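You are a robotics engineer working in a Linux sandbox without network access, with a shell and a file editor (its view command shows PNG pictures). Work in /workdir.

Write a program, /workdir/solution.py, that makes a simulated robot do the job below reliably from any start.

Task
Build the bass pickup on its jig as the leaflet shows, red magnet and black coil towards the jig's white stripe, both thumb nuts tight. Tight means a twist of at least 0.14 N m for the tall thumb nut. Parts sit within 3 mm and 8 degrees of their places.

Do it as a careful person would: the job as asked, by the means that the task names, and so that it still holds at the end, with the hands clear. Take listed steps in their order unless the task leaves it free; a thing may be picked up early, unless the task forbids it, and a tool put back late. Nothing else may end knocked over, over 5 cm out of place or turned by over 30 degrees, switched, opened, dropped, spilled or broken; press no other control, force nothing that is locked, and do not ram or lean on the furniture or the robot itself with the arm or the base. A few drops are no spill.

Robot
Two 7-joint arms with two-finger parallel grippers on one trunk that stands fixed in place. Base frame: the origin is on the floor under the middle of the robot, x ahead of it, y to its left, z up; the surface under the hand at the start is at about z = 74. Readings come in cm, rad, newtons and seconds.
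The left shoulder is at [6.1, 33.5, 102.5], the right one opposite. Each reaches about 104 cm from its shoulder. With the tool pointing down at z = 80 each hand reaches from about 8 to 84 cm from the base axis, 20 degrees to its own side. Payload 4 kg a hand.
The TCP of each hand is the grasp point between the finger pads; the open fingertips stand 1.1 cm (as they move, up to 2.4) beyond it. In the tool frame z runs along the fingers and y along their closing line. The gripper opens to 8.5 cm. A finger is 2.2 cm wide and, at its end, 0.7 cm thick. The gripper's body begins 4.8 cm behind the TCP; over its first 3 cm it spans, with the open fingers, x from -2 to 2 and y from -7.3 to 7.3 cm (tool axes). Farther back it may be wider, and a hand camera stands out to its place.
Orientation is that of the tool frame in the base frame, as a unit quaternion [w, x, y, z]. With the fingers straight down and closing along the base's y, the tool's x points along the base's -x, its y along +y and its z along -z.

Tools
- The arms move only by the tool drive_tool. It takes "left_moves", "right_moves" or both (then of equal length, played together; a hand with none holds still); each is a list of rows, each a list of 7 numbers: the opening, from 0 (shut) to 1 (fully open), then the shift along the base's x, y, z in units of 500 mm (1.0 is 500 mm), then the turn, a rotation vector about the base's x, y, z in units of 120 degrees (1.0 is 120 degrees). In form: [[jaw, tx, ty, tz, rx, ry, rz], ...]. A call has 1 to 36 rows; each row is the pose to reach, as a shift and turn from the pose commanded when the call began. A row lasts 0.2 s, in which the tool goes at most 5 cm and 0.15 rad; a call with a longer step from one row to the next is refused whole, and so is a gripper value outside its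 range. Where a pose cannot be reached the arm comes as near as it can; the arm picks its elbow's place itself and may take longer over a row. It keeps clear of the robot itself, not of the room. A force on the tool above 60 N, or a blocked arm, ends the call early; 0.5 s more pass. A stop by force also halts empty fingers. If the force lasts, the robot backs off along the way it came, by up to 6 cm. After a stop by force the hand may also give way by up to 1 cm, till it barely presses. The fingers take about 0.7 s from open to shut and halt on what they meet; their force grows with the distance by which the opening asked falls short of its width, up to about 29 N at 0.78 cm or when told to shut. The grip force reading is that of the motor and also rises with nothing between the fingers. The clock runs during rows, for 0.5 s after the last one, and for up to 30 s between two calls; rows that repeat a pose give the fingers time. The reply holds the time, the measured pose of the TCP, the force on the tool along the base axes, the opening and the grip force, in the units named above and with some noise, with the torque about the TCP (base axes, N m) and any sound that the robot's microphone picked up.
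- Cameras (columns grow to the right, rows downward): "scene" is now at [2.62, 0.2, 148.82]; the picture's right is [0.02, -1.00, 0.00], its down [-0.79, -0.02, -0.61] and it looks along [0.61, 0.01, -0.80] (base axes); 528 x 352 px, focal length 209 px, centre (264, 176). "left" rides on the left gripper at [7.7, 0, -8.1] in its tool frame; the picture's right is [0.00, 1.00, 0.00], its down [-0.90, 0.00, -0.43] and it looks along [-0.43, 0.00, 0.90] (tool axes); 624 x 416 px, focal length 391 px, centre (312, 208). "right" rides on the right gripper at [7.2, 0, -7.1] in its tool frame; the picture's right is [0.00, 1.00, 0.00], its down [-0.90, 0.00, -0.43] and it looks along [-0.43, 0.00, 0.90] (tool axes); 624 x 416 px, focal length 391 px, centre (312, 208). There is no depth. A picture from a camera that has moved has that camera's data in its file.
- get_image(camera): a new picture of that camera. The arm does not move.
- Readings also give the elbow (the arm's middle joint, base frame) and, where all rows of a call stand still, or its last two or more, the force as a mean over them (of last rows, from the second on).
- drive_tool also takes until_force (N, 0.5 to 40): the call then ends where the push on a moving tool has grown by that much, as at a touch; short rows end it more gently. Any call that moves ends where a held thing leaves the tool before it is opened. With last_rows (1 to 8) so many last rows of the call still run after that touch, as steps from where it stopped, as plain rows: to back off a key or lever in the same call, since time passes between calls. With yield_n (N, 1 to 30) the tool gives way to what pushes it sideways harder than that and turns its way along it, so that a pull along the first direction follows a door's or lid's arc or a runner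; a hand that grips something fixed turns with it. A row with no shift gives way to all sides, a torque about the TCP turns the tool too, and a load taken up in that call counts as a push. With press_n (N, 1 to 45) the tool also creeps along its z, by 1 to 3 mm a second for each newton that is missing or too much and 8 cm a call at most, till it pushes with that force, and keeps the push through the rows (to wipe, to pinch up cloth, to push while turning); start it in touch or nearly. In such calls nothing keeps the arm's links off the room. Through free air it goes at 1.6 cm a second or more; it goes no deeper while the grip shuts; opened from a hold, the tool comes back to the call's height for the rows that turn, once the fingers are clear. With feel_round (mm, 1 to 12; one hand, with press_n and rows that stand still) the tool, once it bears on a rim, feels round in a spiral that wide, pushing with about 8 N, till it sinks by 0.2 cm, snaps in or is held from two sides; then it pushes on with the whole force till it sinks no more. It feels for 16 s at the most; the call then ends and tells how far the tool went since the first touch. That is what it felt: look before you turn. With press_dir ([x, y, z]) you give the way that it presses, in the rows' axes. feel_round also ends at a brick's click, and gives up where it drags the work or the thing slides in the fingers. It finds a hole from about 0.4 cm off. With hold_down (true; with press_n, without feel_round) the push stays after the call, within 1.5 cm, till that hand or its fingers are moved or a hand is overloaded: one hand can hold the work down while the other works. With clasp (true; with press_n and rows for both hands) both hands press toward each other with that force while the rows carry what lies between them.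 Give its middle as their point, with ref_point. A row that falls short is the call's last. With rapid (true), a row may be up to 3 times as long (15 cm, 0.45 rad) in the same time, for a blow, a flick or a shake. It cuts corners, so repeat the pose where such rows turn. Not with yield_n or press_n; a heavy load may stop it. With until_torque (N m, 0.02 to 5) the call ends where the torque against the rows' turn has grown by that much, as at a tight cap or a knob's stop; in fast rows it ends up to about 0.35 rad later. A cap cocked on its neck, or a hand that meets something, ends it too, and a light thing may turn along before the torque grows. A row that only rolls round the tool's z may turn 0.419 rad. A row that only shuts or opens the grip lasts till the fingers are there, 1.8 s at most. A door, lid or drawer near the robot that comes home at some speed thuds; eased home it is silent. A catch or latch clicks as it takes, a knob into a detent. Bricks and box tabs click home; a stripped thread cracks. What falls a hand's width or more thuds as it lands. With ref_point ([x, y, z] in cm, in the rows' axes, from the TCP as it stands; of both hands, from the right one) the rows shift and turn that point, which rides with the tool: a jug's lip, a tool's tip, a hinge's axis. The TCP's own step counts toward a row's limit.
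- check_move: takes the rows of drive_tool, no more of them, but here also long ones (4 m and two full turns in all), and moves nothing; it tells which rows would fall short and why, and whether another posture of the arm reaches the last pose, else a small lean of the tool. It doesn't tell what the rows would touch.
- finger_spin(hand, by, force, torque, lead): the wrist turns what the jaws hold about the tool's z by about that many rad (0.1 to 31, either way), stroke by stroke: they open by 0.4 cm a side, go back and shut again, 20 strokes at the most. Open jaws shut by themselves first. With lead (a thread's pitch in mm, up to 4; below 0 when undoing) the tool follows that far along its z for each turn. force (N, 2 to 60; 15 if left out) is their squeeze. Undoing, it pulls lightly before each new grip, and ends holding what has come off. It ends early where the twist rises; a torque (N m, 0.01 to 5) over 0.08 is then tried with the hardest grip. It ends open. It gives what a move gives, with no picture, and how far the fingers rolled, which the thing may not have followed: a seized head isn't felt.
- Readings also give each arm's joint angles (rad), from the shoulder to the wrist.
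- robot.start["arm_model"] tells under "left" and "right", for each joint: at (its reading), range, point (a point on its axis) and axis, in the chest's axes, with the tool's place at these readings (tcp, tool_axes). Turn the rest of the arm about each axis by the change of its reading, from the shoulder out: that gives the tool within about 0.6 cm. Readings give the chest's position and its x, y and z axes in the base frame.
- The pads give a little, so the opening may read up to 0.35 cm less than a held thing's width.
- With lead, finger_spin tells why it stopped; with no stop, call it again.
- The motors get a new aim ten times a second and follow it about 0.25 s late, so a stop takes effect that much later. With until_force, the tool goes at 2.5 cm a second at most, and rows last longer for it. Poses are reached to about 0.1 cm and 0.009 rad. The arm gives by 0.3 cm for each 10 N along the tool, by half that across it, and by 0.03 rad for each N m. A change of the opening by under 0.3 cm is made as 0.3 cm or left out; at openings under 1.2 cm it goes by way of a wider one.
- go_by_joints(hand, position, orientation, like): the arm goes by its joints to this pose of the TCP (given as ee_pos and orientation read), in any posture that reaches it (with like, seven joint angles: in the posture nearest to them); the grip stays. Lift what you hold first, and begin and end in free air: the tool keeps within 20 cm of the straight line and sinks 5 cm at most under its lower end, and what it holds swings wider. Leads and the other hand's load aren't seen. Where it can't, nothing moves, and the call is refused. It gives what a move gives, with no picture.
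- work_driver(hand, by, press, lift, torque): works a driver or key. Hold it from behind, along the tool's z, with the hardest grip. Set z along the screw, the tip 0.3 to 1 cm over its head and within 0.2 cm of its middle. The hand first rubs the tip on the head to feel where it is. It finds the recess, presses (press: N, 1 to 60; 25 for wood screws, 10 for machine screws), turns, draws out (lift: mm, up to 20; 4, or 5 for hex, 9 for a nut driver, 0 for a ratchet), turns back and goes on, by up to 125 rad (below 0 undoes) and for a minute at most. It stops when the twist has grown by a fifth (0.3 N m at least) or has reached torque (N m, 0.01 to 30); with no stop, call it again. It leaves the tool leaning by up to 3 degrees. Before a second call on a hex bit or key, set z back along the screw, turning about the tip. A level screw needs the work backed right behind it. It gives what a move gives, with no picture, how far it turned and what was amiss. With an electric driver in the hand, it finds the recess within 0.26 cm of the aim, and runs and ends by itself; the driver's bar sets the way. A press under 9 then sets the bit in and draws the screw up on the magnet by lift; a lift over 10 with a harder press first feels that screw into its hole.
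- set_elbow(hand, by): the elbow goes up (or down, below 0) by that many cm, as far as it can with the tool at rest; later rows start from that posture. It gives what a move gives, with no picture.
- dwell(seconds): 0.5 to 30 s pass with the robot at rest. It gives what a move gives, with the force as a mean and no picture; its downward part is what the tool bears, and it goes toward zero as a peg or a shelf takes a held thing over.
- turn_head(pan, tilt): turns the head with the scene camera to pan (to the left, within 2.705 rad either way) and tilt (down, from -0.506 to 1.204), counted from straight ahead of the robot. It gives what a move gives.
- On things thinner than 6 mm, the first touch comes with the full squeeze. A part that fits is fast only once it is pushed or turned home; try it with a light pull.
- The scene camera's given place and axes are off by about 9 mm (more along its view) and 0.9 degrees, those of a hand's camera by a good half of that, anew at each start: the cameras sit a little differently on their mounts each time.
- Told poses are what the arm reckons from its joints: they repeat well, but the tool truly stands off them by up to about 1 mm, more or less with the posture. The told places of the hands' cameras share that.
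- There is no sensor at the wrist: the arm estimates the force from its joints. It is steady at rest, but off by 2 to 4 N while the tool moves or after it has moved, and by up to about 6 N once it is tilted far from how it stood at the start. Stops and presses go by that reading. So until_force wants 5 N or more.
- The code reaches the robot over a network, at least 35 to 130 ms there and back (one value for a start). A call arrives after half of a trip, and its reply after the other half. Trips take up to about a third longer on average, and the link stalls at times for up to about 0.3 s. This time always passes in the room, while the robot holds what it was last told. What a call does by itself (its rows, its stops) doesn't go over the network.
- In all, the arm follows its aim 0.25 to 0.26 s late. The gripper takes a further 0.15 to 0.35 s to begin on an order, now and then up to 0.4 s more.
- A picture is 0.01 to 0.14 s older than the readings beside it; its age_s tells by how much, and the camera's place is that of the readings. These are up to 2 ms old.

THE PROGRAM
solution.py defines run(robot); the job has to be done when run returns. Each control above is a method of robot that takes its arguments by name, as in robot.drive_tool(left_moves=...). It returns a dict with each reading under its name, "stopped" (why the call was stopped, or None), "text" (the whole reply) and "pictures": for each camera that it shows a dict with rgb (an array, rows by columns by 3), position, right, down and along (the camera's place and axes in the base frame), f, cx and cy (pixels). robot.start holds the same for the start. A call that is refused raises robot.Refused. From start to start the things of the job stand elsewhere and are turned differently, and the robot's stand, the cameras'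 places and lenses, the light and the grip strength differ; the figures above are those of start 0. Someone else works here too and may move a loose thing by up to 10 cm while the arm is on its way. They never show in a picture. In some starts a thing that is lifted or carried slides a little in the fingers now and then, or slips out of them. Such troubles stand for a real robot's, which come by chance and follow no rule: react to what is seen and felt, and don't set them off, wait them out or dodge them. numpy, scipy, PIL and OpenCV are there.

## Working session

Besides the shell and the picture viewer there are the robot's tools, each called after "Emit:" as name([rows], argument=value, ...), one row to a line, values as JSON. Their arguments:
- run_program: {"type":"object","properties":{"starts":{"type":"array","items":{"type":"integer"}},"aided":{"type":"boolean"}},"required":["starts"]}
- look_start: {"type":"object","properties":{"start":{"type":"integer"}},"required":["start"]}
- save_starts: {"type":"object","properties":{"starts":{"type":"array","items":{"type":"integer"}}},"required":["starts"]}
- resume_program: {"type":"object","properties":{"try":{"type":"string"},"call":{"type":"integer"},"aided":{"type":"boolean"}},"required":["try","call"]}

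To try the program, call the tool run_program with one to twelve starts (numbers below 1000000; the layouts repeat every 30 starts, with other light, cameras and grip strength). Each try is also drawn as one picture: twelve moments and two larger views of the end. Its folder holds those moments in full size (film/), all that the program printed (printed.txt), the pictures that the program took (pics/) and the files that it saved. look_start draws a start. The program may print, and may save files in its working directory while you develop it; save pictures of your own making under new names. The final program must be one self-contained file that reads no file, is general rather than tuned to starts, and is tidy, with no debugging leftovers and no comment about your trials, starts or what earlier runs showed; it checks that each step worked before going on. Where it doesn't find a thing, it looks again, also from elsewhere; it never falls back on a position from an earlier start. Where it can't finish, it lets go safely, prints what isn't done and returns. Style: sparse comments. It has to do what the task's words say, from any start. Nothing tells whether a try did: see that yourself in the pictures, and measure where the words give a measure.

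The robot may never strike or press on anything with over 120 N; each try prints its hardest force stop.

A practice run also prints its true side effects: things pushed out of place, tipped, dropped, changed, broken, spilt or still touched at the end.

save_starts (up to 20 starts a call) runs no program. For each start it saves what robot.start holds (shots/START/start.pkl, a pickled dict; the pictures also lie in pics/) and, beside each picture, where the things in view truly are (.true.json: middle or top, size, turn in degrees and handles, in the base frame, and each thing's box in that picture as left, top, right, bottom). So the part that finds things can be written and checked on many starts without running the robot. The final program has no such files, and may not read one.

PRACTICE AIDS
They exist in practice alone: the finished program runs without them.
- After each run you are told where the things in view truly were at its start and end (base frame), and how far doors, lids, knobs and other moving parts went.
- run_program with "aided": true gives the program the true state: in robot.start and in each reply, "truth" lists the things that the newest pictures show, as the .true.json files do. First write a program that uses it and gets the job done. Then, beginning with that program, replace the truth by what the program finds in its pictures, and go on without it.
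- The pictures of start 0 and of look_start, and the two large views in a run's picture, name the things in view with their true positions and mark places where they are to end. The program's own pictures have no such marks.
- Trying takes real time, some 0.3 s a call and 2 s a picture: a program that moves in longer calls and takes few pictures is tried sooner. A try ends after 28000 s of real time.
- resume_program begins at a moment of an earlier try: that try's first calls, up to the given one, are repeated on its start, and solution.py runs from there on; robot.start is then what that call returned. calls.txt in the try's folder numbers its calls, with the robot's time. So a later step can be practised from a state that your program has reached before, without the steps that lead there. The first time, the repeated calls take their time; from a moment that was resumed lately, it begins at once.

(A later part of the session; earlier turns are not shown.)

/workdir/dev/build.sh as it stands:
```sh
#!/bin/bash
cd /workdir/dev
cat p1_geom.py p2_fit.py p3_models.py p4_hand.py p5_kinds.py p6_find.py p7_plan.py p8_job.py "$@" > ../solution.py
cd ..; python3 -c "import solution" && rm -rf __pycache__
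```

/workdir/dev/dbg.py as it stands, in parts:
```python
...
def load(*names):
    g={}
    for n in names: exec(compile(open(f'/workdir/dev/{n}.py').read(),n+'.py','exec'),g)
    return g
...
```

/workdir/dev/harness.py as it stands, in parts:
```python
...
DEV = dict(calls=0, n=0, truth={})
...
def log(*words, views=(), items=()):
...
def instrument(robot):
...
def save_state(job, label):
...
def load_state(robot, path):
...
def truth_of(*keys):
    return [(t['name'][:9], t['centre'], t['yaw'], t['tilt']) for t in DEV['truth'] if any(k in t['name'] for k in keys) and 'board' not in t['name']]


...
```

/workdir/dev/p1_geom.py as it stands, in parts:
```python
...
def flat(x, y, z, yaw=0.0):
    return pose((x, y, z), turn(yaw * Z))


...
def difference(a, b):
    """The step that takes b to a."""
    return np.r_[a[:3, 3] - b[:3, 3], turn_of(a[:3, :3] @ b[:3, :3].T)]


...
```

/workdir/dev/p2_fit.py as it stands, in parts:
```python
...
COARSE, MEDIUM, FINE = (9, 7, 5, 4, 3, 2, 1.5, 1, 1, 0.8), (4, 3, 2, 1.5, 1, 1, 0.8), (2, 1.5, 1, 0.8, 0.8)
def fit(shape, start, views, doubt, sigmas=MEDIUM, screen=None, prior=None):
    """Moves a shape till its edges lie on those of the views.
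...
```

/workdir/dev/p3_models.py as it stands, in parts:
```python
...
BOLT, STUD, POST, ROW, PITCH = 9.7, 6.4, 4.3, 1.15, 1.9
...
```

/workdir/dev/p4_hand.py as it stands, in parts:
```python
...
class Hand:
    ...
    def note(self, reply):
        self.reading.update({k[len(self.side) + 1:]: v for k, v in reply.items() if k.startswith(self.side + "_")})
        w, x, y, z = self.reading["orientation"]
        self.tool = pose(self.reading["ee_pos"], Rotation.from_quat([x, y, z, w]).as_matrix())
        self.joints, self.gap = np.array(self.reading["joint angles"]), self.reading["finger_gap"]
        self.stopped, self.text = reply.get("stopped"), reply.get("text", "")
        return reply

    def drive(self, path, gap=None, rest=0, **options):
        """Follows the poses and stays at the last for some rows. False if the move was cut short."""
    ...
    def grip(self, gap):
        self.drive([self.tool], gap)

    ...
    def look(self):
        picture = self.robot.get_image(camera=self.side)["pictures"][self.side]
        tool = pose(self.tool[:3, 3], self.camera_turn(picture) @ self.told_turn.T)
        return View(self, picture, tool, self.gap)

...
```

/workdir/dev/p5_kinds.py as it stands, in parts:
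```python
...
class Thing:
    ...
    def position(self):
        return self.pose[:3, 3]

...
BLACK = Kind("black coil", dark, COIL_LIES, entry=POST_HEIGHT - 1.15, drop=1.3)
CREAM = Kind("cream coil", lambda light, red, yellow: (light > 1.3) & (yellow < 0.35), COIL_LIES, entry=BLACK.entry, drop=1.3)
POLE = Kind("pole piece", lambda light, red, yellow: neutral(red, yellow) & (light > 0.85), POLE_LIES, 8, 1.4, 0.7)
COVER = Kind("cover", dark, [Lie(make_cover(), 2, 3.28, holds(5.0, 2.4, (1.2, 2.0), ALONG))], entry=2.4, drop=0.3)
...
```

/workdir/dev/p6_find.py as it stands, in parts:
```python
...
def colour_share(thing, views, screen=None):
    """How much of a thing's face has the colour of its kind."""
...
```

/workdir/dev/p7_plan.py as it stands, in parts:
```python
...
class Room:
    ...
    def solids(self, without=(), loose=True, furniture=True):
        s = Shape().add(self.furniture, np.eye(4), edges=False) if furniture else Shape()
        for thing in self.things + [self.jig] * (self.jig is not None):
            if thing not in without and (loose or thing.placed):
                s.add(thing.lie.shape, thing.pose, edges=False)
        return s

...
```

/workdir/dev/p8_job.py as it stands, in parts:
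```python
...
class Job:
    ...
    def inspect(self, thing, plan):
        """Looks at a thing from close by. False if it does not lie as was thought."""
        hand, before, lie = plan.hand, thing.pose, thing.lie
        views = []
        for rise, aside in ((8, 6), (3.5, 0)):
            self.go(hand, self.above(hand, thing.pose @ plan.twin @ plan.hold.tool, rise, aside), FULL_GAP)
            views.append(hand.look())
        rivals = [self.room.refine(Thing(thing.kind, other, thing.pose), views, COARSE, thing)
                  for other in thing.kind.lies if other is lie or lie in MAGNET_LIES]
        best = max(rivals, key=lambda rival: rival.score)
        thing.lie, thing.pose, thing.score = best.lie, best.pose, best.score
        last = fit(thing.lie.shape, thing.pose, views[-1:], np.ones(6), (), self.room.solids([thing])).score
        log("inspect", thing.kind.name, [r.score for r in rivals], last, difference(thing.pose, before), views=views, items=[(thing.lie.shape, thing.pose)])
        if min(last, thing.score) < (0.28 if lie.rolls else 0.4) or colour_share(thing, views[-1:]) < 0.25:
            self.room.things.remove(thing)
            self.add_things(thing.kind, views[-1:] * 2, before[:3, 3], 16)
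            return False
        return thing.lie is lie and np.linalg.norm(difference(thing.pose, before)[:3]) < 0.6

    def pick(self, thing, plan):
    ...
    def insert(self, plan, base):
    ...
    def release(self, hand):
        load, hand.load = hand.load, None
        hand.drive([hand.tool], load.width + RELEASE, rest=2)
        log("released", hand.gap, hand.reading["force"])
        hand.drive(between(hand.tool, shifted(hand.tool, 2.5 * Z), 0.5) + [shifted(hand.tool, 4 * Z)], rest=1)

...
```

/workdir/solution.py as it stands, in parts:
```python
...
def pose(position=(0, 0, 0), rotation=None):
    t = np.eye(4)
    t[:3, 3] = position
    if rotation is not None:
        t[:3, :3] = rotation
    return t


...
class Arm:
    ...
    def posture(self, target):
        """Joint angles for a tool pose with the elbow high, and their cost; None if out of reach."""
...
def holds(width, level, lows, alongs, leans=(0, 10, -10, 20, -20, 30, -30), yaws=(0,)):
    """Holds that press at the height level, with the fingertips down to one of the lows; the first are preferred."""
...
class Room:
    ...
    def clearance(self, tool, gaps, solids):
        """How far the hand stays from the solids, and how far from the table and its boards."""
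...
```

View /workdir/runs/011_start2/film.png

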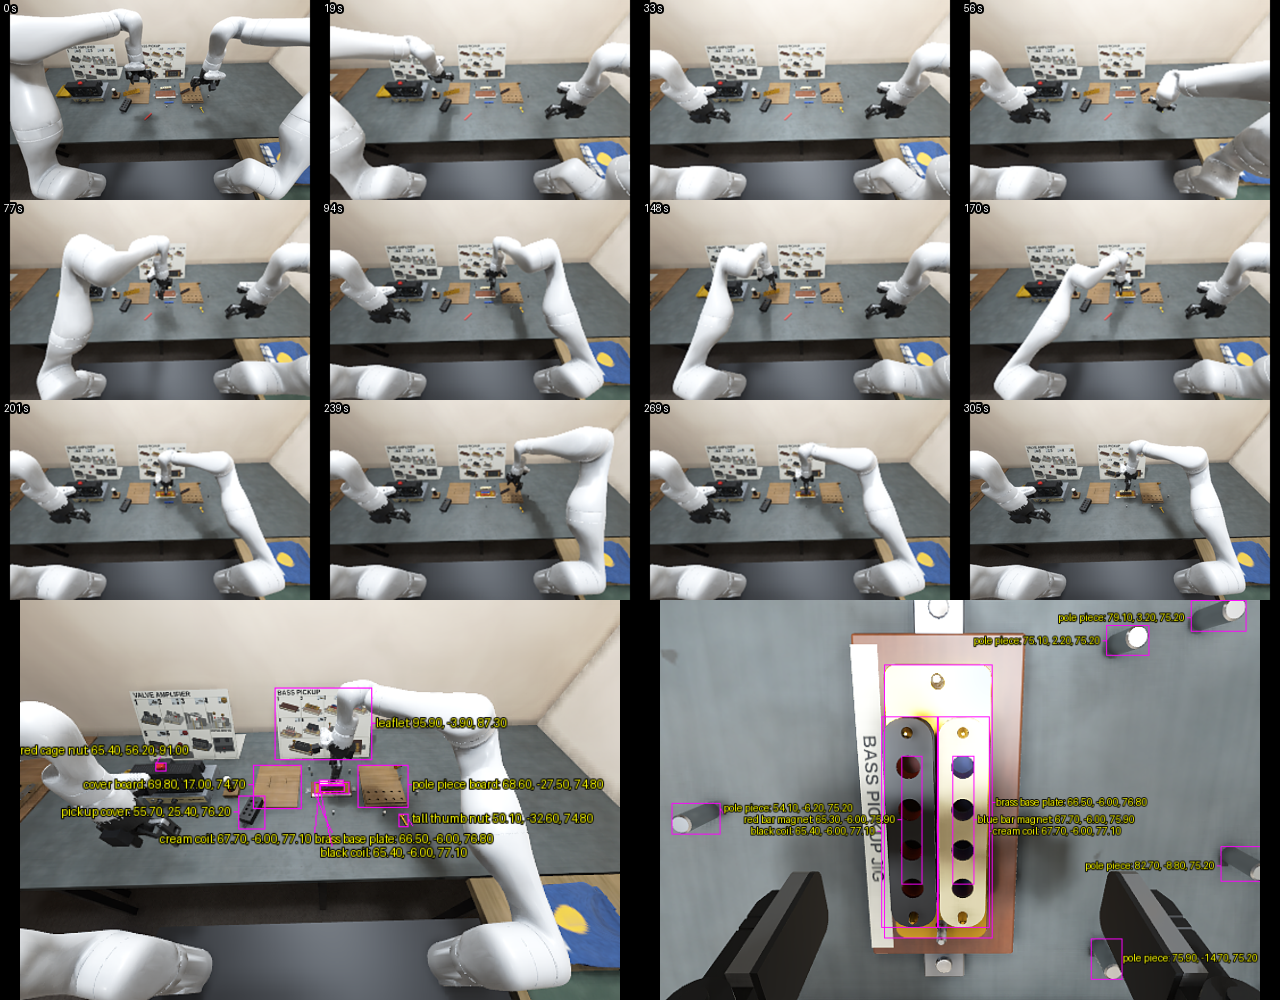

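```bash
cd /workdir; cat > dev/exp2.py <<'EOF'

def the(job, kind): return [t for t in job.room.things if t.kind is kind and not t.placed]
def placed(job, kind): return [t for t in job.room.things if t.kind is kind and t.placed]
def do(job, thing, seats, base, yaws=(0,np.pi)):
    J = job.room.jig.pose
    goals = [(0, J @ flat(*s, a)) for s in seats for a in yaws]
    for k in range(3):
        t0=time.time()
        plan = job.room.plan(job.hands, thing, thing.lie.holds, goals, thing.kind.drop)
        log('PLAN', thing.kind.name, plan.hand.side, plan.cost, np.degrees(plan.hold.lean), plan.hold.tool[:3,3], plan.opening, plan.drop, time.time()-t0)
        if job.inspect(thing, plan): break
        if thing not in job.room.things: thing = the(job, thing.kind)[-1]
    job.pick(thing, plan)
    save_state(job, 'picked')
    job.insert(plan, base)
    job.release(plan.hand); thing.placed = True
    plan.hand.grip(8.5)
    v = plan.hand.look()
    r = fit(thing.lie.shape, thing.pose, [v], (.1,.1,.2,.02,.02,.02), MEDIUM, job.room.solids([thing]))
    log('AFTER', r.score, difference(r.pose, thing.pose), [x for x in truth_of(thing.kind.name.split()[0 if thing.kind is POLE else -1]) if np.linalg.norm(np.array(x[1][:2])-thing.position[:2])<1], views=[v], items=[(thing.lie.shape, r.pose)])
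    save_state(job, 'placed ' + thing.kind.name)

def run(robot):
    instrument(robot)
    job = load_state(robot, '/workdir/runs/011_start2/state146.pkl')
    for row, kind in ((ROW, CREAM), (-ROW, BLACK)):
        for k in range(4):
            pole = min(the(job, POLE), key=lambda t: t.position[0])
            do(job, pole, [((k-1.5)*PITCH, row, 1.15)], placed(job, kind)[0])
    do(job, the(job, COVER)[0], [(0,0,.15)], job.room.jig)
EOF
dev/build.sh harness.py exp2.py; tail -3 runs/011_start2/calls.txt
```

```text
144 303.7 s drive_tool
145 305.3 s drive_tool
146 305.4 s get_image
```

Emit:
resume_program(try="011_start2", call=146, aided=true)

```text
start 2: the program crashed; ended at 342 s after 23 calls; force stops 0; side effects: none; picture: runs/012_start2/film.png
truly, at the start (base frame, cm): brass base plate middle [69.5, 23.1, 76.8], turned 101.0 degrees; red bar magnet middle [45.9, 7.9, 74.5], turned -42.0 degrees; black coil middle [69.0, -22.8, 75.5], turned 119.0 degrees; pole piece middle [79.1, 3.2, 75.2], turned 52.0 degrees; pole piece middle [70.7, -35.9, 76.0], turned 128.0 degrees; pole piece middle [62.9, -40.9, 75.2], turned 108.0 degrees; pole piece middle [54.1, -6.2, 75.2], turned 51.0 degrees; blue bar magnet middle [58.4, -8.3, 74.5], turned 90.0 degrees; cream coil middle [74.0, -6.5, 74.7], turned 96.0 degrees; pole piece middle [75.9, -14.7, 75.2], turned -23.0 degrees; pole piece middle [82.7, -8.8, 75.2], turned -129.0 degrees; pole piece middle [75.1, 2.2, 75.2], turned 105.0 degrees; pole piece middle [53.0, -25.7, 75.2], turned 168.0 degrees; pickup cover middle [55.7, 25.4, 76.2], turned -19.0 degrees; tall thumb nut middle [50.1, -32.6, 74.8], turned 121.0 degrees; tall thumb nut middle [78.3, -37.0, 75.3], turned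 -54.0 degrees
truly, at the end (base frame, cm): brass base plate middle [66.5, -6.0, 76.8], turned -90.0 degrees; red bar magnet middle [65.3, -6.0, 75.9], turned 90.0 degrees; black coil middle [65.4, -6.0, 77.1], turned -90.0 degrees; pole piece middle [79.1, 3.2, 75.2], turned 52.0 degrees; pole piece middle [54.1, -6.2, 75.2], turned 51.0 degrees; blue bar magnet middle [67.7, -6.0, 75.9], turned 90.0 degrees; cream coil middle [67.7, -6.0, 77.1], turned 90.0 degrees; pole piece middle [75.9, -14.7, 75.2], turned -23.0 degrees; pole piece middle [75.1, 2.2, 75.2], turned 105.0 degrees; pickup cover middle [55.7, 25.4, 76.2], turned -19.0 degrees; tall thumb nut middle [50.1, -32.6, 74.8], turned 121.0 degrees; pole piece board middle [68.6, -27.5, 74.8], turned -90.0 degrees; cover board middle [69.8, 17.0, 74.7], turned -92.0 degrees; red cage nut middle [65.4, 56.2, 91.0], turned -90.0 degrees; leaflet middle [95.9, -3.9, 87.3], turned -90.0 degrees; burnt valve middle [66.6, 35.5, 79.1], turned -90.0 degrees
c146 PLAN pole piece right 0.06 0.00 [-0.033  0.     3.93 ] 2.74 0.00 0.06 
c150 inspect pole piece [0.63] 0.60 [ 0.028 -0.03  -0.001  0.     0.    -0.   ]  <o001> <o002>
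c152 descended [ 0.013 -0.003 -0.007 -0.002  0.002  0.001] None 2.68 
c153 gripped 0.95 0.94 29.80 [0.50 2.70 -1.70] [ 0.023 -0.003  0.013 -0.002  0.002  0.001] 
c154 lifted 0.95 [0.70 1.70 -3.50] 
== state 154 picked
c156 load 0.74 0.43 [-0.003  0.022  0.09   0.003  0.02  -0.   ] [0.024 0.078 0.121 0.018 0.01  0.012] 
c156 base 0.85 0.45 [-0.024 -0.025  0.027 -0.001  0.     0.001]  <o003>
c156 error [-0.064  0.004  0.204 -0.023 -0.003  0.002] 
c158 load 0.76 0.43 [-0.005  0.001  0.018  0.     0.002 -0.   ] [0.021 0.041 0.052 0.014 0.007 0.008] 
c158 base 0.85 0.44 [-0.027 -0.058  0.036 -0.001  0.    -0.   ]  <o004>
c158 error [ 0.025 -0.073 -0.06  -0.004 -0.004 -0.005] 
c160 load 0.77 0.43 [-0.005  0.001  0.013  0.001  0.003 -0.   ] [0.021 0.041 0.052 0.014 0.007 0.008] 
c160 base 0.82 0.44 [-0.026 -0.048  0.025 -0.001  0.     0.001]  <o005>
c160 error [-0.006  0.033  0.041 -0.007  0.004 -0.003] 
c161 descent None -0.08 0.00 [-0.058  0.028  0.079  0.001  0.005  0.006] [-0.10 0.60 1.50] 
c162 released 1.31 [-0.40 0.90 1.20] 
c165 AFTER 0.29 [ 0.031  0.029  0.028 -0.009 -0.001  0.   ] [[pole piec [67.70 -3.20 77.60] -110.00 0]]  <o006>
== state 165 placed pole piece
c165 PLAN pole piece right 0.07 0.00 [-0.033  0.     3.93 ] 2.74 0.00 0.03 
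c169 inspect pole piece [0.55] 0.51 [ 0.029 -0.004 -0.015  0.    -0.    -0.   ]  <o007> <o008>
Traceback (most recent call last):
  File "solution.py", line 1500, in run
    do(job, pole, [((k-1.5)*PITCH, row, 1.15)], placed(job, kind)[0])
    ~~^^^^^^^^^^^^^^^^^^^^^^^^^^^^^^^^^^^^^^^^^^^^^^^^^^^^^^^^^^^^^^^
  File "solution.py", line 1481, in do
    log('PLAN', thing.kind.name, plan.hand.side, plan.cost, np.degrees(plan.hold.lean), plan.hold.tool[:3,3], plan.opening, plan.drop, time.time()-t0)
                                 ^^^^^^^^^
AttributeError: 'NoneType' object has no attribute 'hand'
```

```bash
cd /workdir/runs/012_start2; cat ../../dev/mont.py; python3 -c "
from PIL import Image
ims=[Image.open('o%03d.jpg'%k) for k in (5,6,7,8)]
W,H=ims[0].size
m=Image.new('RGB',(W*2,H*2))
for i,im in enumerate(ims): m.paste(im,((i%2)*W,(i//2)*H))
m.resize((W*4//3,H*4//3)).save('/tmp/m.png')"
```

```text
import cv2,numpy as np
def mont(ims,fn,cols=3,scale=1):
    ims=list(ims)
    while len(ims)%cols: ims.append(ims[0]*0)
    m=np.vstack([np.hstack(ims[i:i+cols]) for i in range(0,len(ims),cols)])
    if scale!=1: m=cv2.resize(m,None,fx=scale,fy=scale,interpolation=cv2.INTER_CUBIC if scale>1 else cv2.INTER_AREA)
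    cv2.imwrite(fn,np.ascontiguousarray(m[:,:,::-1]))
```

View /tmp/m.png

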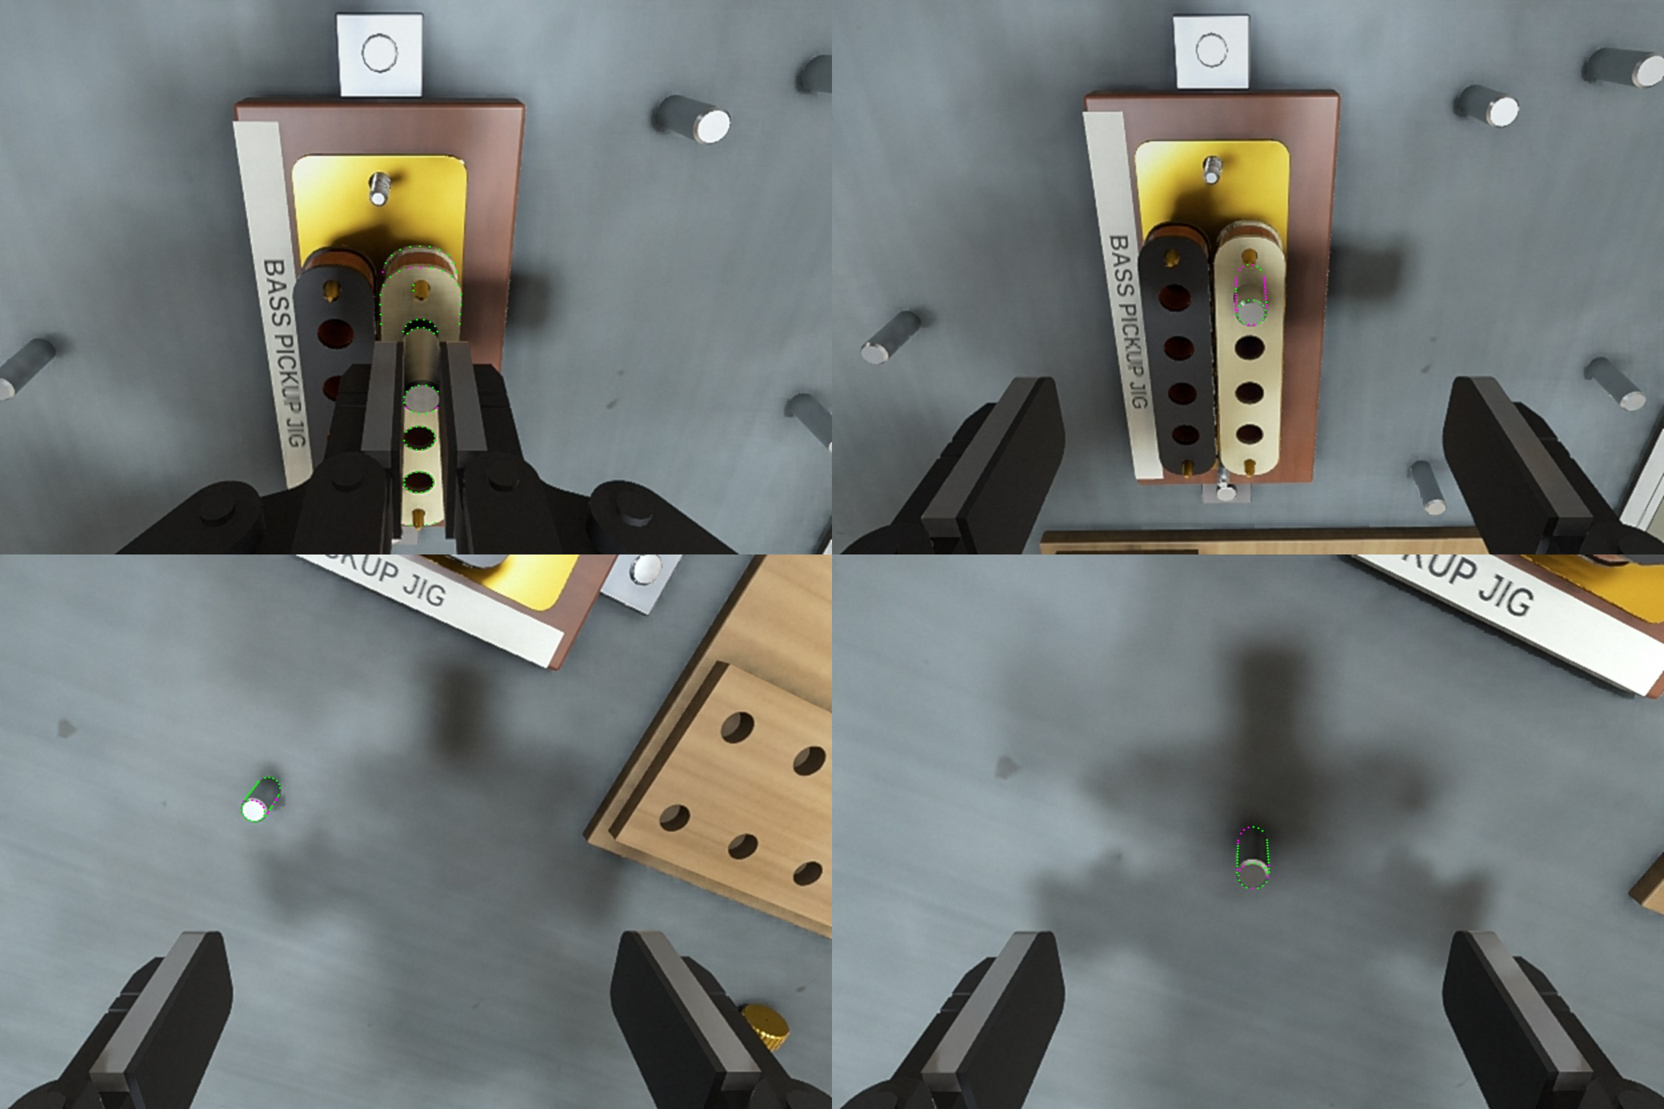

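```bash
cd /workdir; cat > /tmp/q.py <<'EOF'
import sys; sys.path.insert(0,'/workdir')
from solution import *
job=load_state(None,'/workdir/runs/012_start2/state165.pkl')
J=job.room.jig.pose
for t in the(job,POLE):
    goals=[(0,J@flat(-.5*PITCH,ROW,1.15,a)) for a in (0,np.pi)]
    t0=time.time(); p=job.room.plan(job.hands,t,t.lie.holds,goals,.7)
    print(t.position, p and (p.cost,p.hand.side,np.degrees(p.hold.lean),p.opening,p.drop), time.time()-t0)
    if p is None:
        s=job.room.solids([t])
        for tw in t.lie.twins[::3]:
            tool=t.pose@tw@t.lie.holds[0].tool
            po=job.right.arm.posture(tool)
            print(po and po[1], job.room.clearance(tool,(2.7,.94),s))
EOF
python3 /tmp/q.py
```

```text
[79.155  3.237 73.965] (np.float64(1.4401537052578506), 'right', np.float64(-20.0), 2.74, np.float64(0.0)) 0.25074100494384766
[75.206  2.139 73.96 ] (np.float64(0.9517712302737081), 'left', np.float64(-10.0), 2.74, np.float64(0.0)) 0.2677338123321533
[54.12  -6.22  73.984] (np.float64(0.0656961152247507), 'right', np.float64(0.0), 2.74, np.float64(0.0)) 0.025825977325439453
[82.718 -8.816 73.977] (np.float64(1.570486508560291), 'right', np.float64(20.0), 2.74, np.float64(0.0)) 0.38680505752563477
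[ 75.943 -14.702  73.972] (np.float64(0.5664025287130374), 'right', np.float64(-10.0), 2.74, np.float64(0.0)) 0.200453519821167
[ 62.944 -40.934  73.957] (np.float64(0.06497503120094543), 'right', np.float64(0.0), 2.74, np.float64(0.0)) 0.019094467163085938
[ 70.803 -35.878  74.752] (np.float64(0.06541521870722782), 'right', np.float64(0.0), 2.74, np.float64(0.0)) 0.02308368682861328
```

```bash
cd /workdir; head -2 runs/012_start2/calls.txt; tail -2 runs/012_start2/calls.txt
python3 - <<'EOF'
s=open('dev/p8_job.py').read()
s=s.replace(" or colour_share(thing, views[-1:]) < 0.25:",":")
open('dev/p8_job.py','w').write(s)
s=open('dev/exp2.py').read()
s=s.replace("011_start2/state146","012_start2/state165").replace("            pole = min(","            if (k, kind) == (0, CREAM): continue\n            pole = min(")
open('dev/exp2.py','w').write(s)
EOF
dev/build.sh harness.py exp2.py
```

```text
1 5.2 s drive_tool
2 6.6 s drive_tool
168 341.6 s drive_tool
169 341.7 s get_image
```

Emit:
resume_program(try="012_start2", call=165, aided=true)

```text
start 2: the program crashed; ended at 382 s after 26 calls; force stops 0; side effects: none; picture: runs/013_start2/film.png
truly, at the start (base frame, cm): brass base plate middle [69.5, 23.1, 76.8], turned 101.0 degrees; red bar magnet middle [45.9, 7.9, 74.5], turned -42.0 degrees; black coil middle [69.0, -22.8, 75.5], turned 119.0 degrees; pole piece middle [79.1, 3.2, 75.2], turned 52.0 degrees; pole piece middle [70.7, -35.9, 76.0], turned 128.0 degrees; pole piece middle [62.9, -40.9, 75.2], turned 108.0 degrees; pole piece middle [54.1, -6.2, 75.2], turned 51.0 degrees; blue bar magnet middle [58.4, -8.3, 74.5], turned 90.0 degrees; cream coil middle [74.0, -6.5, 74.7], turned 96.0 degrees; pole piece middle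 [75.9, -14.7, 75.2], turned -23.0 degrees; pole piece middle [82.7, -8.8, 75.2], turned -129.0 degrees; pole piece middle [75.1, 2.2, 75.2], turned 105.0 degrees; pole piece middle [53.0, -25.7, 75.2], turned 168.0 degrees; pickup cover middle [55.7, 25.4, 76.2], turned -19.0 degrees; tall thumb nut middle [50.1, -32.6, 74.8], turned 121.0 degrees; tall thumb nut middle [78.3, -37.0, 75.3], turned -54.0 degrees
truly, at the end (base frame, cm): brass base plate middle [66.5, -6.0, 76.8], turned -90.0 degrees; black coil middle [65.4, -6.0, 77.1], turned -90.0 degrees; pole piece middle [70.7, -35.9, 76.0], turned 128.0 degrees; pole piece middle [62.0, -38.7, 74.5], turned 124.0 degrees; cream coil middle [67.7, -6.1, 77.1], turned 90.0 degrees; pickup cover middle [55.7, 25.4, 76.2], turned -19.0 degrees; tall thumb nut middle [50.1, -32.6, 74.8], turned 121.0 degrees; pole piece board middle [68.6, -27.5, 74.8], turned -90.0 degrees; red cage nut middle [65.4, 56.2, 91.0], turned -90.0 degrees; burnt valve middle [66.6, 35.5, 79.1], turned -90.0 degrees; valve cage middle [65.4, 56.2, 84.7], turned -90.0 degrees; leaflet middle [95.9, -3.9, 87.3], turned -90.0 degrees; valve holding block middle [66.6, 35.5, 75.0], turned -90.0 degrees
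ect pole piece [0.56] 0.43 [ 0.072 -0.007 -0.003  0.    -0.    -0.   ]  <o001> <o002>
c171 descended [-0.042 -0.006 -0.001  0.004  0.001  0.004] None 2.72 
c172 gripped 0.95 0.94 30.10 [1.10 0.80 -0.50] [-0.042 -0.006  0.019  0.004  0.001  0.004] 
c173 lifted 0.95 [1.60 1.30 -3.00] 
== state 173 picked
c175 load 0.69 0.39 [ 0.037  0.018  0.092 -0.     0.019 -0.   ] [0.028 0.079 0.123 0.018 0.01  0.012] 
c175 base 0.85 0.44 [-0.016 -0.019  0.031 -0.    -0.    -0.001]  <o003>
c175 error [-0.043 -0.035  0.125 -0.023  0.005  0.001] 
c177 load 0.72 0.39 [-0.003  0.001  0.021  0.001  0.003 -0.   ] [0.023 0.04  0.053 0.014 0.007 0.008] 
c177 base 0.83 0.42 [-0.027 -0.039  0.036 -0.001 -0.    -0.003]  <o004>
c177 error [-0.023 -0.032  0.021 -0.006 -0.004  0.002] 
c178 descent None -0.00 0.00 [-0.004 -0.038  0.001  0.    -0.003 -0.003] [-1.10 1.50 1.90] 
c179 released 1.31 [2.20 1.40 -1.70] 
c182 AFTER 0.47 [-0.024 -0.001  0.084 -0.004 -0.002 -0.   ] [[pole piec [67.70 -5.10 77.60] 122.00 0]]  <o005>
== state 182 placed pole piece
c182 PLAN pole piece right 0.07 0.00 [-0.033  0.     3.93 ] 2.74 0.00 0.02 
c186 inspect pole piece [0.67] 0.61 [ 0.027 -0.009  0.02   0.     0.     0.   ]  <o006> <o007>
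c188 descended [ 0.055 -0.051 -0.028 -0.    -0.    -0.001] None 2.72 
c189 gripped 0.95 0.94 29.70 [0.70 1.80 -1.00] [ 0.055 -0.051 -0.008 -0.    -0.    -0.001] 
c190 lifted 0.95 [0.20 0.90 -1.30] 
== state 190 picked
Traceback (most recent call last):
  File "solution.py", line 1501, in run
    do(job, pole, [((k-1.5)*PITCH, row, 1.15)], placed(job, kind)[0])
    ~~^^^^^^^^^^^^^^^^^^^^^^^^^^^^^^^^^^^^^^^^^^^^^^^^^^^^^^^^^^^^^^^
  File "solution.py", line 1486, in do
    job.insert(plan, base)
    ~~~~~~~~~~^^^^^^^^^^^^
  File "solution.py", line 1350, in insert
    self.go(hand, tool_at(height))
    ~~~~~~~^^^^^^^^^^^^^^^^^^^^^^^
  File "solution.py", line 1212, in go
    hand.travel(target, self.room.free_for(hand), gap)
    ~~~~~~~~~~~^^^^^^^^^^^^^^^^^^^^^^^^^^^^^^^^^^^^^^^
  File "solution.py", line 676, in travel
    self.carry(route[0], gap)
    ~~~~~~~~~~^^^^^^^^^^^^^^^
  File "solution.py", line 697, in carry
    raise Trouble(f"the {self.load.thing.kind.name} slipped out of the fingers")
<run_path>.Trouble: the pole piece slipped out of the fingers
```

```bash
cd /workdir; python3 - <<'EOF'
s=open('dev/exp2.py').read()
s=s[:s.index("def run(")]+'''def run(robot):
    instrument(robot)
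    job = load_state(robot, '/workdir/runs/013_start2/state182.pkl')
    seats=[(2,ROW,CREAM),(0,-ROW,BLACK),(1,-ROW,BLACK),(2,-ROW,BLACK),(3,-ROW,BLACK)]
    while seats and the(job,POLE):
        k,row,kind=seats[0]
        pole = min(the(job, POLE), key=lambda t: t.position[0])
        try:
            do(job, pole, [((k-1.5)*PITCH, row, 1.15)], placed(job, kind)[0])
            seats.pop(0)
        except Trouble as e:
            log('TROUBLE', e, job.right.stopped, job.right.text[:900], job.right.gap)
            for h in job.hands: h.load=None
            job.room.things.remove(pole)
    do(job, the(job, COVER)[0], [(0,0,.15)], job.room.jig)
'''
open('dev/exp2.py','w').write(s)
EOF
dev/build.sh harness.py exp2.py
```

```text
(no output)
```

Emit:
resume_program(try="013_start2", call=182, aided=true)

```text
start 2: the program crashed; ended at 553 s after 107 calls; force stops 0; side effects: bp cover is still touched; picture: runs/014_start2/film.png
truly, at the start (base frame, cm): brass base plate middle [69.5, 23.1, 76.8], turned 101.0 degrees; red bar magnet middle [45.9, 7.9, 74.5], turned -42.0 degrees; black coil middle [69.0, -22.8, 75.5], turned 119.0 degrees; pole piece middle [79.1, 3.2, 75.2], turned 52.0 degrees; pole piece middle [70.7, -35.9, 76.0], turned 128.0 degrees; pole piece middle [62.9, -40.9, 75.2], turned 108.0 degrees; pole piece middle [54.1, -6.2, 75.2], turned 51.0 degrees; blue bar magnet middle [58.4, -8.3, 74.5], turned 90.0 degrees; cream coil middle [74.0, -6.5, 74.7], turned 96.0 degrees; pole piece middle [75.9, -14.7, 75.2], turned -23.0 degrees; pole piece middle [82.7, -8.8, 75.2], turned -129.0 degrees; pole piece middle [75.1, 2.2, 75.2], turned 105.0 degrees; pole piece middle [53.0, -25.7, 75.2], turned 168.0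 degrees; pickup cover middle [55.7, 25.4, 76.2], turned -19.0 degrees; tall thumb nut middle [50.1, -32.6, 74.8], turned 121.0 degrees; tall thumb nut middle [78.3, -37.0, 75.3], turned -54.0 degrees
truly, at the end (base frame, cm): brass base plate middle [66.5, -6.0, 76.8], turned -90.0 degrees; black coil middle [65.4, -6.0, 77.1], turned -90.0 degrees; pole piece middle [65.4, -3.2, 77.6], turned -135.0 degrees; pole piece middle [67.6, -6.9, 77.6], turned -152.0 degrees; pole piece middle [67.7, -5.1, 77.6], turned 119.0 degrees; cream coil middle [67.7, -6.0, 77.1], turned 90.0 degrees; pole piece middle [65.4, -7.0, 77.6], turned 57.0 degrees; pole piece middle [65.3, -5.1, 77.6], turned 172.0 degrees; pole piece middle [67.6, -3.2, 77.6], turned -110.0 degrees; pickup cover middle [66.6, -5.9, 79.4], turned -90.0 degrees; tall thumb nut middle [50.1, -32.6, 74.8], turned 121.0 degrees; cover board middle [69.8, 17.0, 74.7], turned -92.0 degrees; pole piece board middle [68.6, -27.5, 74.8], turned -90.0 degrees; leaflet middle [95.9, -3.9, 87.3], turned -90.0 degrees; valve holding block middle [66.6, 35.5, 75.0], turned -90.0 degrees; folded blue t-shirt middle [14.5, -73.4, 77.1], turned -179.0 degrees
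037 -0.018  0.003  0.007  0.001] [0.03  0.154 0.156 0.057 0.011 0.012] 
c268 base 0.79 0.48 [-0.048 -0.035  0.001  0.    -0.     0.005]  <o026>
c268 error [-0.086 -0.042 -0.036 -0.013 -0.008  0.007] 
c270 load 0.85 0.33 [ 0.     0.006  0.003 -0.001 -0.001 -0.   ] [0.022 0.056 0.062 0.022 0.007 0.008] 
c270 base 0.80 0.49 [-0.047 -0.042 -0.002  0.    -0.     0.005]  <o027>
c270 error [-0.039  0.032 -0.021 -0.002  0.005 -0.   ] 
c271 descent None 0.02 0.00 [-0.037 -0.024 -0.021 -0.001  0.007  0.   ] [0.70 1.40 2.00] 
c272 released 1.31 [1.70 2.40 1.20] 
c275 AFTER 0.68 [-0.065 -0.022 -0.066  0.002  0.001  0.   ] [[pole piec [65.40 -8.90 77.60] 89.00 0]]  <o028>
== state 275 placed pole piece
c275 PLAN cover left 1.00 0.00 [1.317 0.    3.25 ] 6.80 0.00 0.14 
c280 inspect cover [0.74] 0.73 [ 0.039 -0.022 -0.013 -0.002 -0.004 -0.001]  <o029> <o030>
c282 descended [ 0.007 -0.02   0.017  0.003  0.005  0.004] None 6.80 
c283 gripped 5.00 5.00 29.90 [0.70 0.00 0.10] [ 0.007  0.02   0.007 -0.003  0.006  0.004] 
c284 lifted 5.00 [-0.70 1.10 -1.50] 
== state 284 picked
c286 load 0.67 0.85 [-0.003 -0.017 -0.025  0.007  0.001  0.008] [0.01  0.007 0.008 0.002 0.003 0.001] 
c286 base 0.73 0.08 [-0.042  0.     0.015 -0.    -0.    -0.001]  <o031>
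c286 error [-0.062  0.065 -0.033  0.004  0.013  0.005] 
c288 load 0.68 0.85 [-0.002 -0.002 -0.011  0.001 -0.    -0.   ] [0.009 0.006 0.008 0.002 0.003 0.001] 
c288 base 0.71 0.08 [-0.042  0.     0.013 -0.    -0.    -0.001]  <o032>
c288 error [-0.037 -0.04   0.004  0.003 -0.003  0.004] 
c289 descent stopped in row 9 (left hand): the force on the tool changed by as much as was asked; the commanded pose now lies on the row's line, as far along as the tool got 2.38 0.00 [ 0.011 -0.057 -2.377  0.004 -0.006  0.004] [0.60 1.30 -1.70] 
Traceback (most recent call last):
  File "solution.py", line 1508, in run
    do(job, the(job, COVER)[0], [(0,0,.15)], job.room.jig)
    ~~^^^^^^^^^^^^^^^^^^^^^^^^^^^^^^^^^^^^^^^^^^^^^^^^^^^^
  File "solution.py", line 1486, in do
    job.insert(plan, base)
    ~~~~~~~~~~^^^^^^^^^^^^
  File "solution.py", line 1364, in insert
    self.blocked(hand, plan, goal)
    ~~~~~~~~~~~~^^^^^^^^^^^^^^^^^^
  File "solution.py", line 1369, in blocked
    raise Trouble("blocked")
<run_path>.Trouble: blocked
```

```bash
cd /workdir; cat runs/014_start2/printed.txt | cut -c1-1300 | grep -v "load\|base\|lifted\|released\|descended"
```

```text
c182 PLAN pole piece right 0.07 0.00 [-0.033  0.     3.93 ] 2.74 0.00 0.03 
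c186 inspect pole piece [0.68] 0.64 [-0.023  0.005 -0.128  0.001  0.    -0.   ]  <o001> <o002>
c189 gripped 0.95 0.94 30.10 [0.00 0.50 -0.80] [ 0.076 -0.054  0.02   0.005  0.003 -0.007] 
== state 190 picked
c192 error [-0.054 -0.057  0.052 -0.033  0.001  0.006] 
c194 error [-0.086 -0.056  0.003 -0.005  0.001 -0.001] 
c196 error [ 0.001  0.065 -0.037  0.002  0.001 -0.002] 
c198 error [ 0.006 -0.029  0.012  0.001  0.002 -0.002] 
c199 descent None -0.10 0.00 [ 0.031  0.014  0.104 -0.005  0.003 -0.002] [-0.10 2.00 -0.80] 
c203 AFTER 0.44 [-0.066 -0.008  0.023 -0.002 -0.007  0.   ] [[pole piec [67.60 -6.90 77.60] -152.00 0]]  <o007>
== state 203 placed pole piece
c203 PLAN pole piece right 0.66 0.00 [-0.033  0.     3.93 ] 2.74 0.40 0.36 
c207 inspect pole piece [0.66] 0.68 [-0.002 -0.025 -0.002  0.    -0.    -0.   ]  <o008> <o009>
c210 gripped 0.95 0.94 30.30 [2.00 1.80 -0.40] [ 0.057  0.048 -0.02  -0.004  0.002  0.001] 
== state 211 picked
c213 error [-0.08   0.001  0.041 -0.023 -0.006  0.001] 
c215 error [-0.018  0.017  0.047 -0.    -0.007 -0.002] 
c216 descent None 0.42 0.40 [ 0.051  0.016 -0.424  0.002  0.001 -0.003] [1.40 1.70 0.10] 
c220 AFTER 0.58 [-0.074  0.035  0.086 -0.012 -0.004 -0.   ] [[pole piec [65.30 -3.20 77.60] -135.00 0]]  <o012>
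== state 220 placed pole piece
c220 PLAN pole piece right 1.21 -20.00 [0.609 0.    4.16 ] 2.74 0.10 0.61 
c224 inspect pole piece [0.55] 0.47 [ 0.059  0.012  0.023 -0.     0.     0.   ]  <o013> <o014>
c227 gripped 0.95 0.94 29.60 [2.30 1.70 -0.80] [ 0.009 -0.029 -0.003 -0.004  0.    -0.001] 
== state 228 picked
c232 error [-0.128  0.115  0.073 -0.007 -0.002 -0.   ] 
c234 error [ 0.009 -0.09  -0.013 -0.007 -0.001 -0.002] 
c236 error [ 0.002  0.04  -0.006  0.003  0.001  0.006] 
c237 descent None 0.07 0.10 [-0.042  0.036 -0.066  0.004  0.006 -0.001] [2.20 1.70 -1.70] 
c241 AFTER 0.65 [-0.019 -0.001 -0.032 -0.    -0.02  -0.   ] [[pole piec [65.30 -5.10 77.60] 172.00 0]]  <o018>
== state 241 placed pole piece
c241 PLAN pole piece right 1.02 -10.00 [0.341 0.    4.084] 2.74 0.30 0.37 
c245 inspect pole piece [0.53] 0.47 [ 0.041 -0.001  0.008 -0.    -0.    -0.   ]  <o019> <o020>
c248 gripped 0.92 0.94 29.10 [-1.00 3.30 0.40] [ 0.034 -0.003  0.037  0.004  0.002  0.004] 
== state 249 picked
c251 error [-0.133 -0.085  0.038 -0.006  0.006  0.003] 
c253 error [ 0.005  0.025  0.016 -0.022 -0.001  0.004] 
c254 descent None 0.36 0.30 [ 0.001  0.025 -0.359 -0.002 -0.002 -0.003] [0.50 2.30 -0.50] 
c258 AFTER 0.55 [-0.015  0.014  0.119 -0.006 -0.004 -0.   ] [[pole piec [65.40 -7.00 77.60] 57.00 0]]  <o023>
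== state 258 placed pole piece
c258 PLAN pole piece right 1.44 -20.00 [0.609 0.    4.16 ] 2.74 0.00 0.31 
c262 inspect pole piece [0.65] 0.58 [ 0.025  0.065  0.02  -0.     0.     0.   ]  <o024> <o025>
c265 gripped 0.95 0.94 29.30 [1.00 2.10 0.30] [ 0.071  0.021  0.046  0.001 -0.     0.007] 
== state 266 picked
c268 error [-0.086 -0.042 -0.036 -0.013 -0.008  0.007] 
c270 error [-0.039  0.032 -0.021 -0.002  0.005 -0.   ] 
c271 descent None 0.02 0.00 [-0.037 -0.024 -0.021 -0.001  0.007  0.   ] [0.70 1.40 2.00] 
c275 AFTER 0.68 [-0.065 -0.022 -0.066  0.002  0.001  0.   ] [[pole piec [65.40 -8.90 77.60] 89.00 0]]  <o028>
== state 275 placed pole piece
c275 PLAN cover left 1.00 0.00 [1.317 0.    3.25 ] 6.80 0.00 0.14 
c280 inspect cover [0.74] 0.73 [ 0.039 -0.022 -0.013 -0.002 -0.004 -0.001]  <o029> <o030>
c283 gripped 5.00 5.00 29.90 [0.70 0.00 0.10] [ 0.007  0.02   0.007 -0.003  0.006  0.004] 
== state 284 picked
c286 error [-0.062  0.065 -0.033  0.004  0.013  0.005] 
c288 error [-0.037 -0.04   0.004  0.003 -0.003  0.004] 
c289 descent stopped in row 9 (left hand): the force on the tool changed by as much as was asked; the commanded pose now lies on the row's line, as far along as the tool got 2.38 0.00 [ 0.011 -0.057 -2.377  0.004 -0.006  0.004] [0.60 1.30 -1.70] 
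Traceback (most recent call last):
  File "solution.py", line 1508, in run
    do(job, the(job, COVER)[0], [(0,0,.15)], job.room.jig)
    ~~^^^^^^^^^^^^^^^^^^^^^^^^^^^^^^^^^^^^^^^^^^^^^^^^^^^^
  File "solution.py", line 1486, in do
  File "solution.py", line 1364, in insert
    self.blocked(hand, plan, goal)
    ~~~~~~~~~~~~^^^^^^^^^^^^^^^^^^
  File "solution.py", line 1369, in blocked
    raise Trouble("blocked")
<run_path>.Trouble: blocked
```

```bash
cd /workdir; cat > dev/mo.py <<'EOF'
import sys
from PIL import Image
# usage: mo.py run cols scale [crop x0,y0,x1,y1] files...
run,cols,scale=sys.argv[1],int(sys.argv[2]),float(sys.argv[3]); names=sys.argv[4:]; crop=None
if ',' in names[0]: crop=tuple(map(int,names[0].split(','))); names=names[1:]
import glob
run=glob.glob('/workdir/runs/%s*'%run)[0]
ims=[]
for n in names:
    im=Image.open(run+'/o%03d.jpg'%int(n)) if n.isdigit() else Image.open(glob.glob(run+'/'+n)[0]).convert('RGB')
    if im.size[0]==624: im=im.resize((1248,832),Image.BICUBIC)
    ims.append(im.crop(crop) if crop else im)
W,H=ims[0].size; rows=-(-len(ims)//cols)
m=Image.new('RGB',(W*cols,H*rows))
for i,im in enumerate(ims): m.paste(im.resize((W,H)),((i%cols)*W,(i//cols)*H))
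m.resize((int(W*cols*scale),int(H*rows*scale)),Image.LANCZOS).save('/tmp/m.png')
EOF
python3 dev/mo.py 014 2 0.6 28 32
```

```text
(no output)
```

View /tmp/m.png

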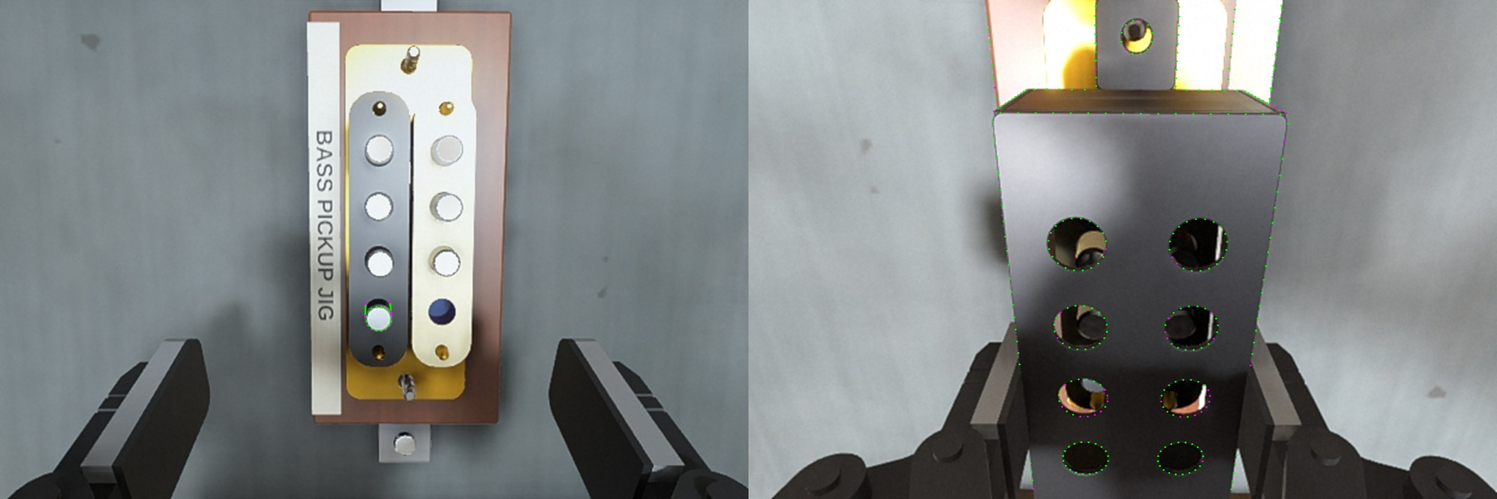

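```bash
cd /workdir; python3 - <<'EOF'
s=open('dev/exp2.py').read()
s=s[:s.index("def run(")]+'''def run(robot):
    instrument(robot)
    job = load_state(robot, '/workdir/runs/014_start2/state284.pkl'); DEV['calls']=289
    h=job.left; h.note(robot.start); t0=h.tool
    h.drive([h.tool]*2, press_n=8, feel_round=3)
    log(h.text[:1500]); log(difference(h.tool,t0), h.stopped)
    v=h.look(); log(truth_of('cover','coil','plate'), views=[v])
    h.drive([h.tool]*3)
    log(difference(h.tool,t0), h.reading['force'])
'''
open('dev/exp3.py','w').write(s)
EOF
dev/build.sh harness.py exp3.py
```

```text
(no output)
```

Emit:
resume_program(try="014_start2", call=289, aided=true)

```text
start 2: the program ran to its end; ended at 559 s after 3 calls; force stops 0; side effects: bp cover is still touched; picture: runs/015_start2/film.png
truly, at the start (base frame, cm): brass base plate middle [69.5, 23.1, 76.8], turned 101.0 degrees; red bar magnet middle [45.9, 7.9, 74.5], turned -42.0 degrees; black coil middle [69.0, -22.8, 75.5], turned 119.0 degrees; pole piece middle [79.1, 3.2, 75.2], turned 52.0 degrees; pole piece middle [70.7, -35.9, 76.0], turned 128.0 degrees; pole piece middle [62.9, -40.9, 75.2], turned 108.0 degrees; pole piece middle [54.1, -6.2, 75.2], turned 51.0 degrees; blue bar magnet middle [58.4, -8.3, 74.5], turned 90.0 degrees; cream coil middle [74.0, -6.5, 74.7], turned 96.0 degrees; pole piece middle [75.9, -14.7, 75.2], turned -23.0 degrees; pole piece middle [82.7, -8.8, 75.2], turned -129.0 degrees; pole piece middle [75.1, 2.2, 75.2], turned 105.0 degrees; pole piece middle [53.0, -25.7, 75.2], turned 168.0 degrees; pickup cover middle [55.7, 25.4, 76.2], turned -19.0 degrees; tall thumb nut middle [50.1, -32.6, 74.8], turned 121.0 degrees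; tall thumb nut middle [78.3, -37.0, 75.3], turned -54.0 degrees
truly, at the end (base frame, cm): brass base plate middle [66.5, -6.0, 76.8], turned -90.0 degrees; black coil middle [65.4, -5.9, 77.1], turned -90.0 degrees; pole piece middle [65.4, -8.8, 77.6], turned 89.0 degrees; pole piece middle [67.7, -5.0, 77.6], turned 119.0 degrees; cream coil middle [67.7, -6.0, 77.1], turned 90.0 degrees; pole piece middle [65.4, -6.9, 77.6], turned 57.0 degrees; pole piece middle [75.1, 2.2, 75.2], turned 105.0 degrees; pole piece middle [67.7, -3.2, 77.6], turned -110.0 degrees; pickup cover middle [66.6, -6.0, 77.4], turned -90.0 degrees; tall thumb nut middle [50.1, -32.6, 74.8], turned 121.0 degrees; cover board middle [69.8, 17.0, 74.7], turned -92.0 degrees; pole piece board middle [68.6, -27.5, 74.8], turned -90.0 degrees; leaflet middle [95.9, -3.9, 87.3], turned -90.0 degrees; valve holding block middle [66.6, 35.5, 75.0], turned -90.0 degrees; folded blue t-shirt middle [14.5, -73.4, 77.1], turned -179.0 degrees
c290 time: 557.6
left_ee_pos: [66.6, -4.75, 78.9]
left_orientation: [0.012, 0.71, -0.705, 0.007]
left_force: [0.4, -0.1, 0.2]
left_mean force: [0.33, 0.33, 4.24]
left_torque: [0.17, 0.07, 0.15]
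left_finger_gap: 5.0
left_gripper_force: 29.6
left_joint angles: [0.515, 1.272, -0.145, 0.468, 0.112, 1.396, 0.988]
left_elbow: [41.29, 13.69, 114.89]
right_ee_pos: [30.02, -38.06, 99.98]
right_orientation: [0.003, 1.0, 0.003, 0.002]
right_force: [0.6, 1.2, -0.4]
right_mean force: [0.28, 1.04, -0.78]
right_torque: [-0.18, 0.12, 0.1]
right_finger_gap: 8.51
right_gripper_force: 0.0
right_joint angles: [0.403, -0.131, 0.541, 2.122, 0.08, 1.127, 0.106]
right_elbow: [1.5, -35.61, 144.19]
left joints allow a turn about the tool's z of: [2.094, -4.189]
the left tool went since the first touch: [-0.04, -0.06, -2.01]
chest position: [-0.0, -0.01, 102.48]
chest axes: [[1.0, 0.0, 0.0], [0.0, 1.0, 0.0], [0.0, 0.0, 1.0]]
head pan, tilt: [-0.045, 0.913]
stopped in row 2 (left hand): it sank and bears again, or is held from two sides; the commanded pose is now the measured one 
c290 [-0.08  -0.04  -2.09  -0.02  -0.     0.001] stopped in row 2 (left hand): it sank and bears again, or is held from two sides; the commanded pose is now the measured one 
c291 [[brass bas [66.50 -6.00 76.80] -90.00 0] [black coi [65.40 -5.90 77.10] -90.00 0] [cream coi [67.70 -6.00 77.10] 90.00 0] [pickup co [66.60 -6.00 77.40] -90.00 2]]  <o001>
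c292 [-0.04  -0.04  -2.09  -0.023 -0.     0.   ] [0.30 0.10 -0.20]
```

```bash
cd /workdir; python3 - <<'EOF'
s=open('dev/exp2.py').read()
s=s[:s.index("def run(")]+'''def run(robot):
    instrument(robot)
    job = load_state(robot, '/workdir/runs/014_start2/state284.pkl'); DEV['calls']=292
    h=job.left; h.note(robot.start); t0=h.tool
    cover=h.load.thing
    goal=job.room.jig.pose@flat(0,0,.15)
    log(difference(h.tool@h.load.pose,goal))
    h.drive([h.tool]*2, press_n=8, feel_round=2)
    log(h.text[-330:]); log(difference(h.tool,t0), h.stopped)
    v=h.look(); log(truth_of('cover','coil','plate'), views=[v])
    job.release(h)
    h.grip(8.5)
    v=h.look(); log(truth_of('cover','coil','plate'), views=[v])
    cover.pose=cover.seat=goal; cover.placed=True
    save_state(job,'cover')
'''
open('dev/exp3.py','w').write(s)
EOF
dev/build.sh harness.py exp3.py
```

```text
(no output)
```

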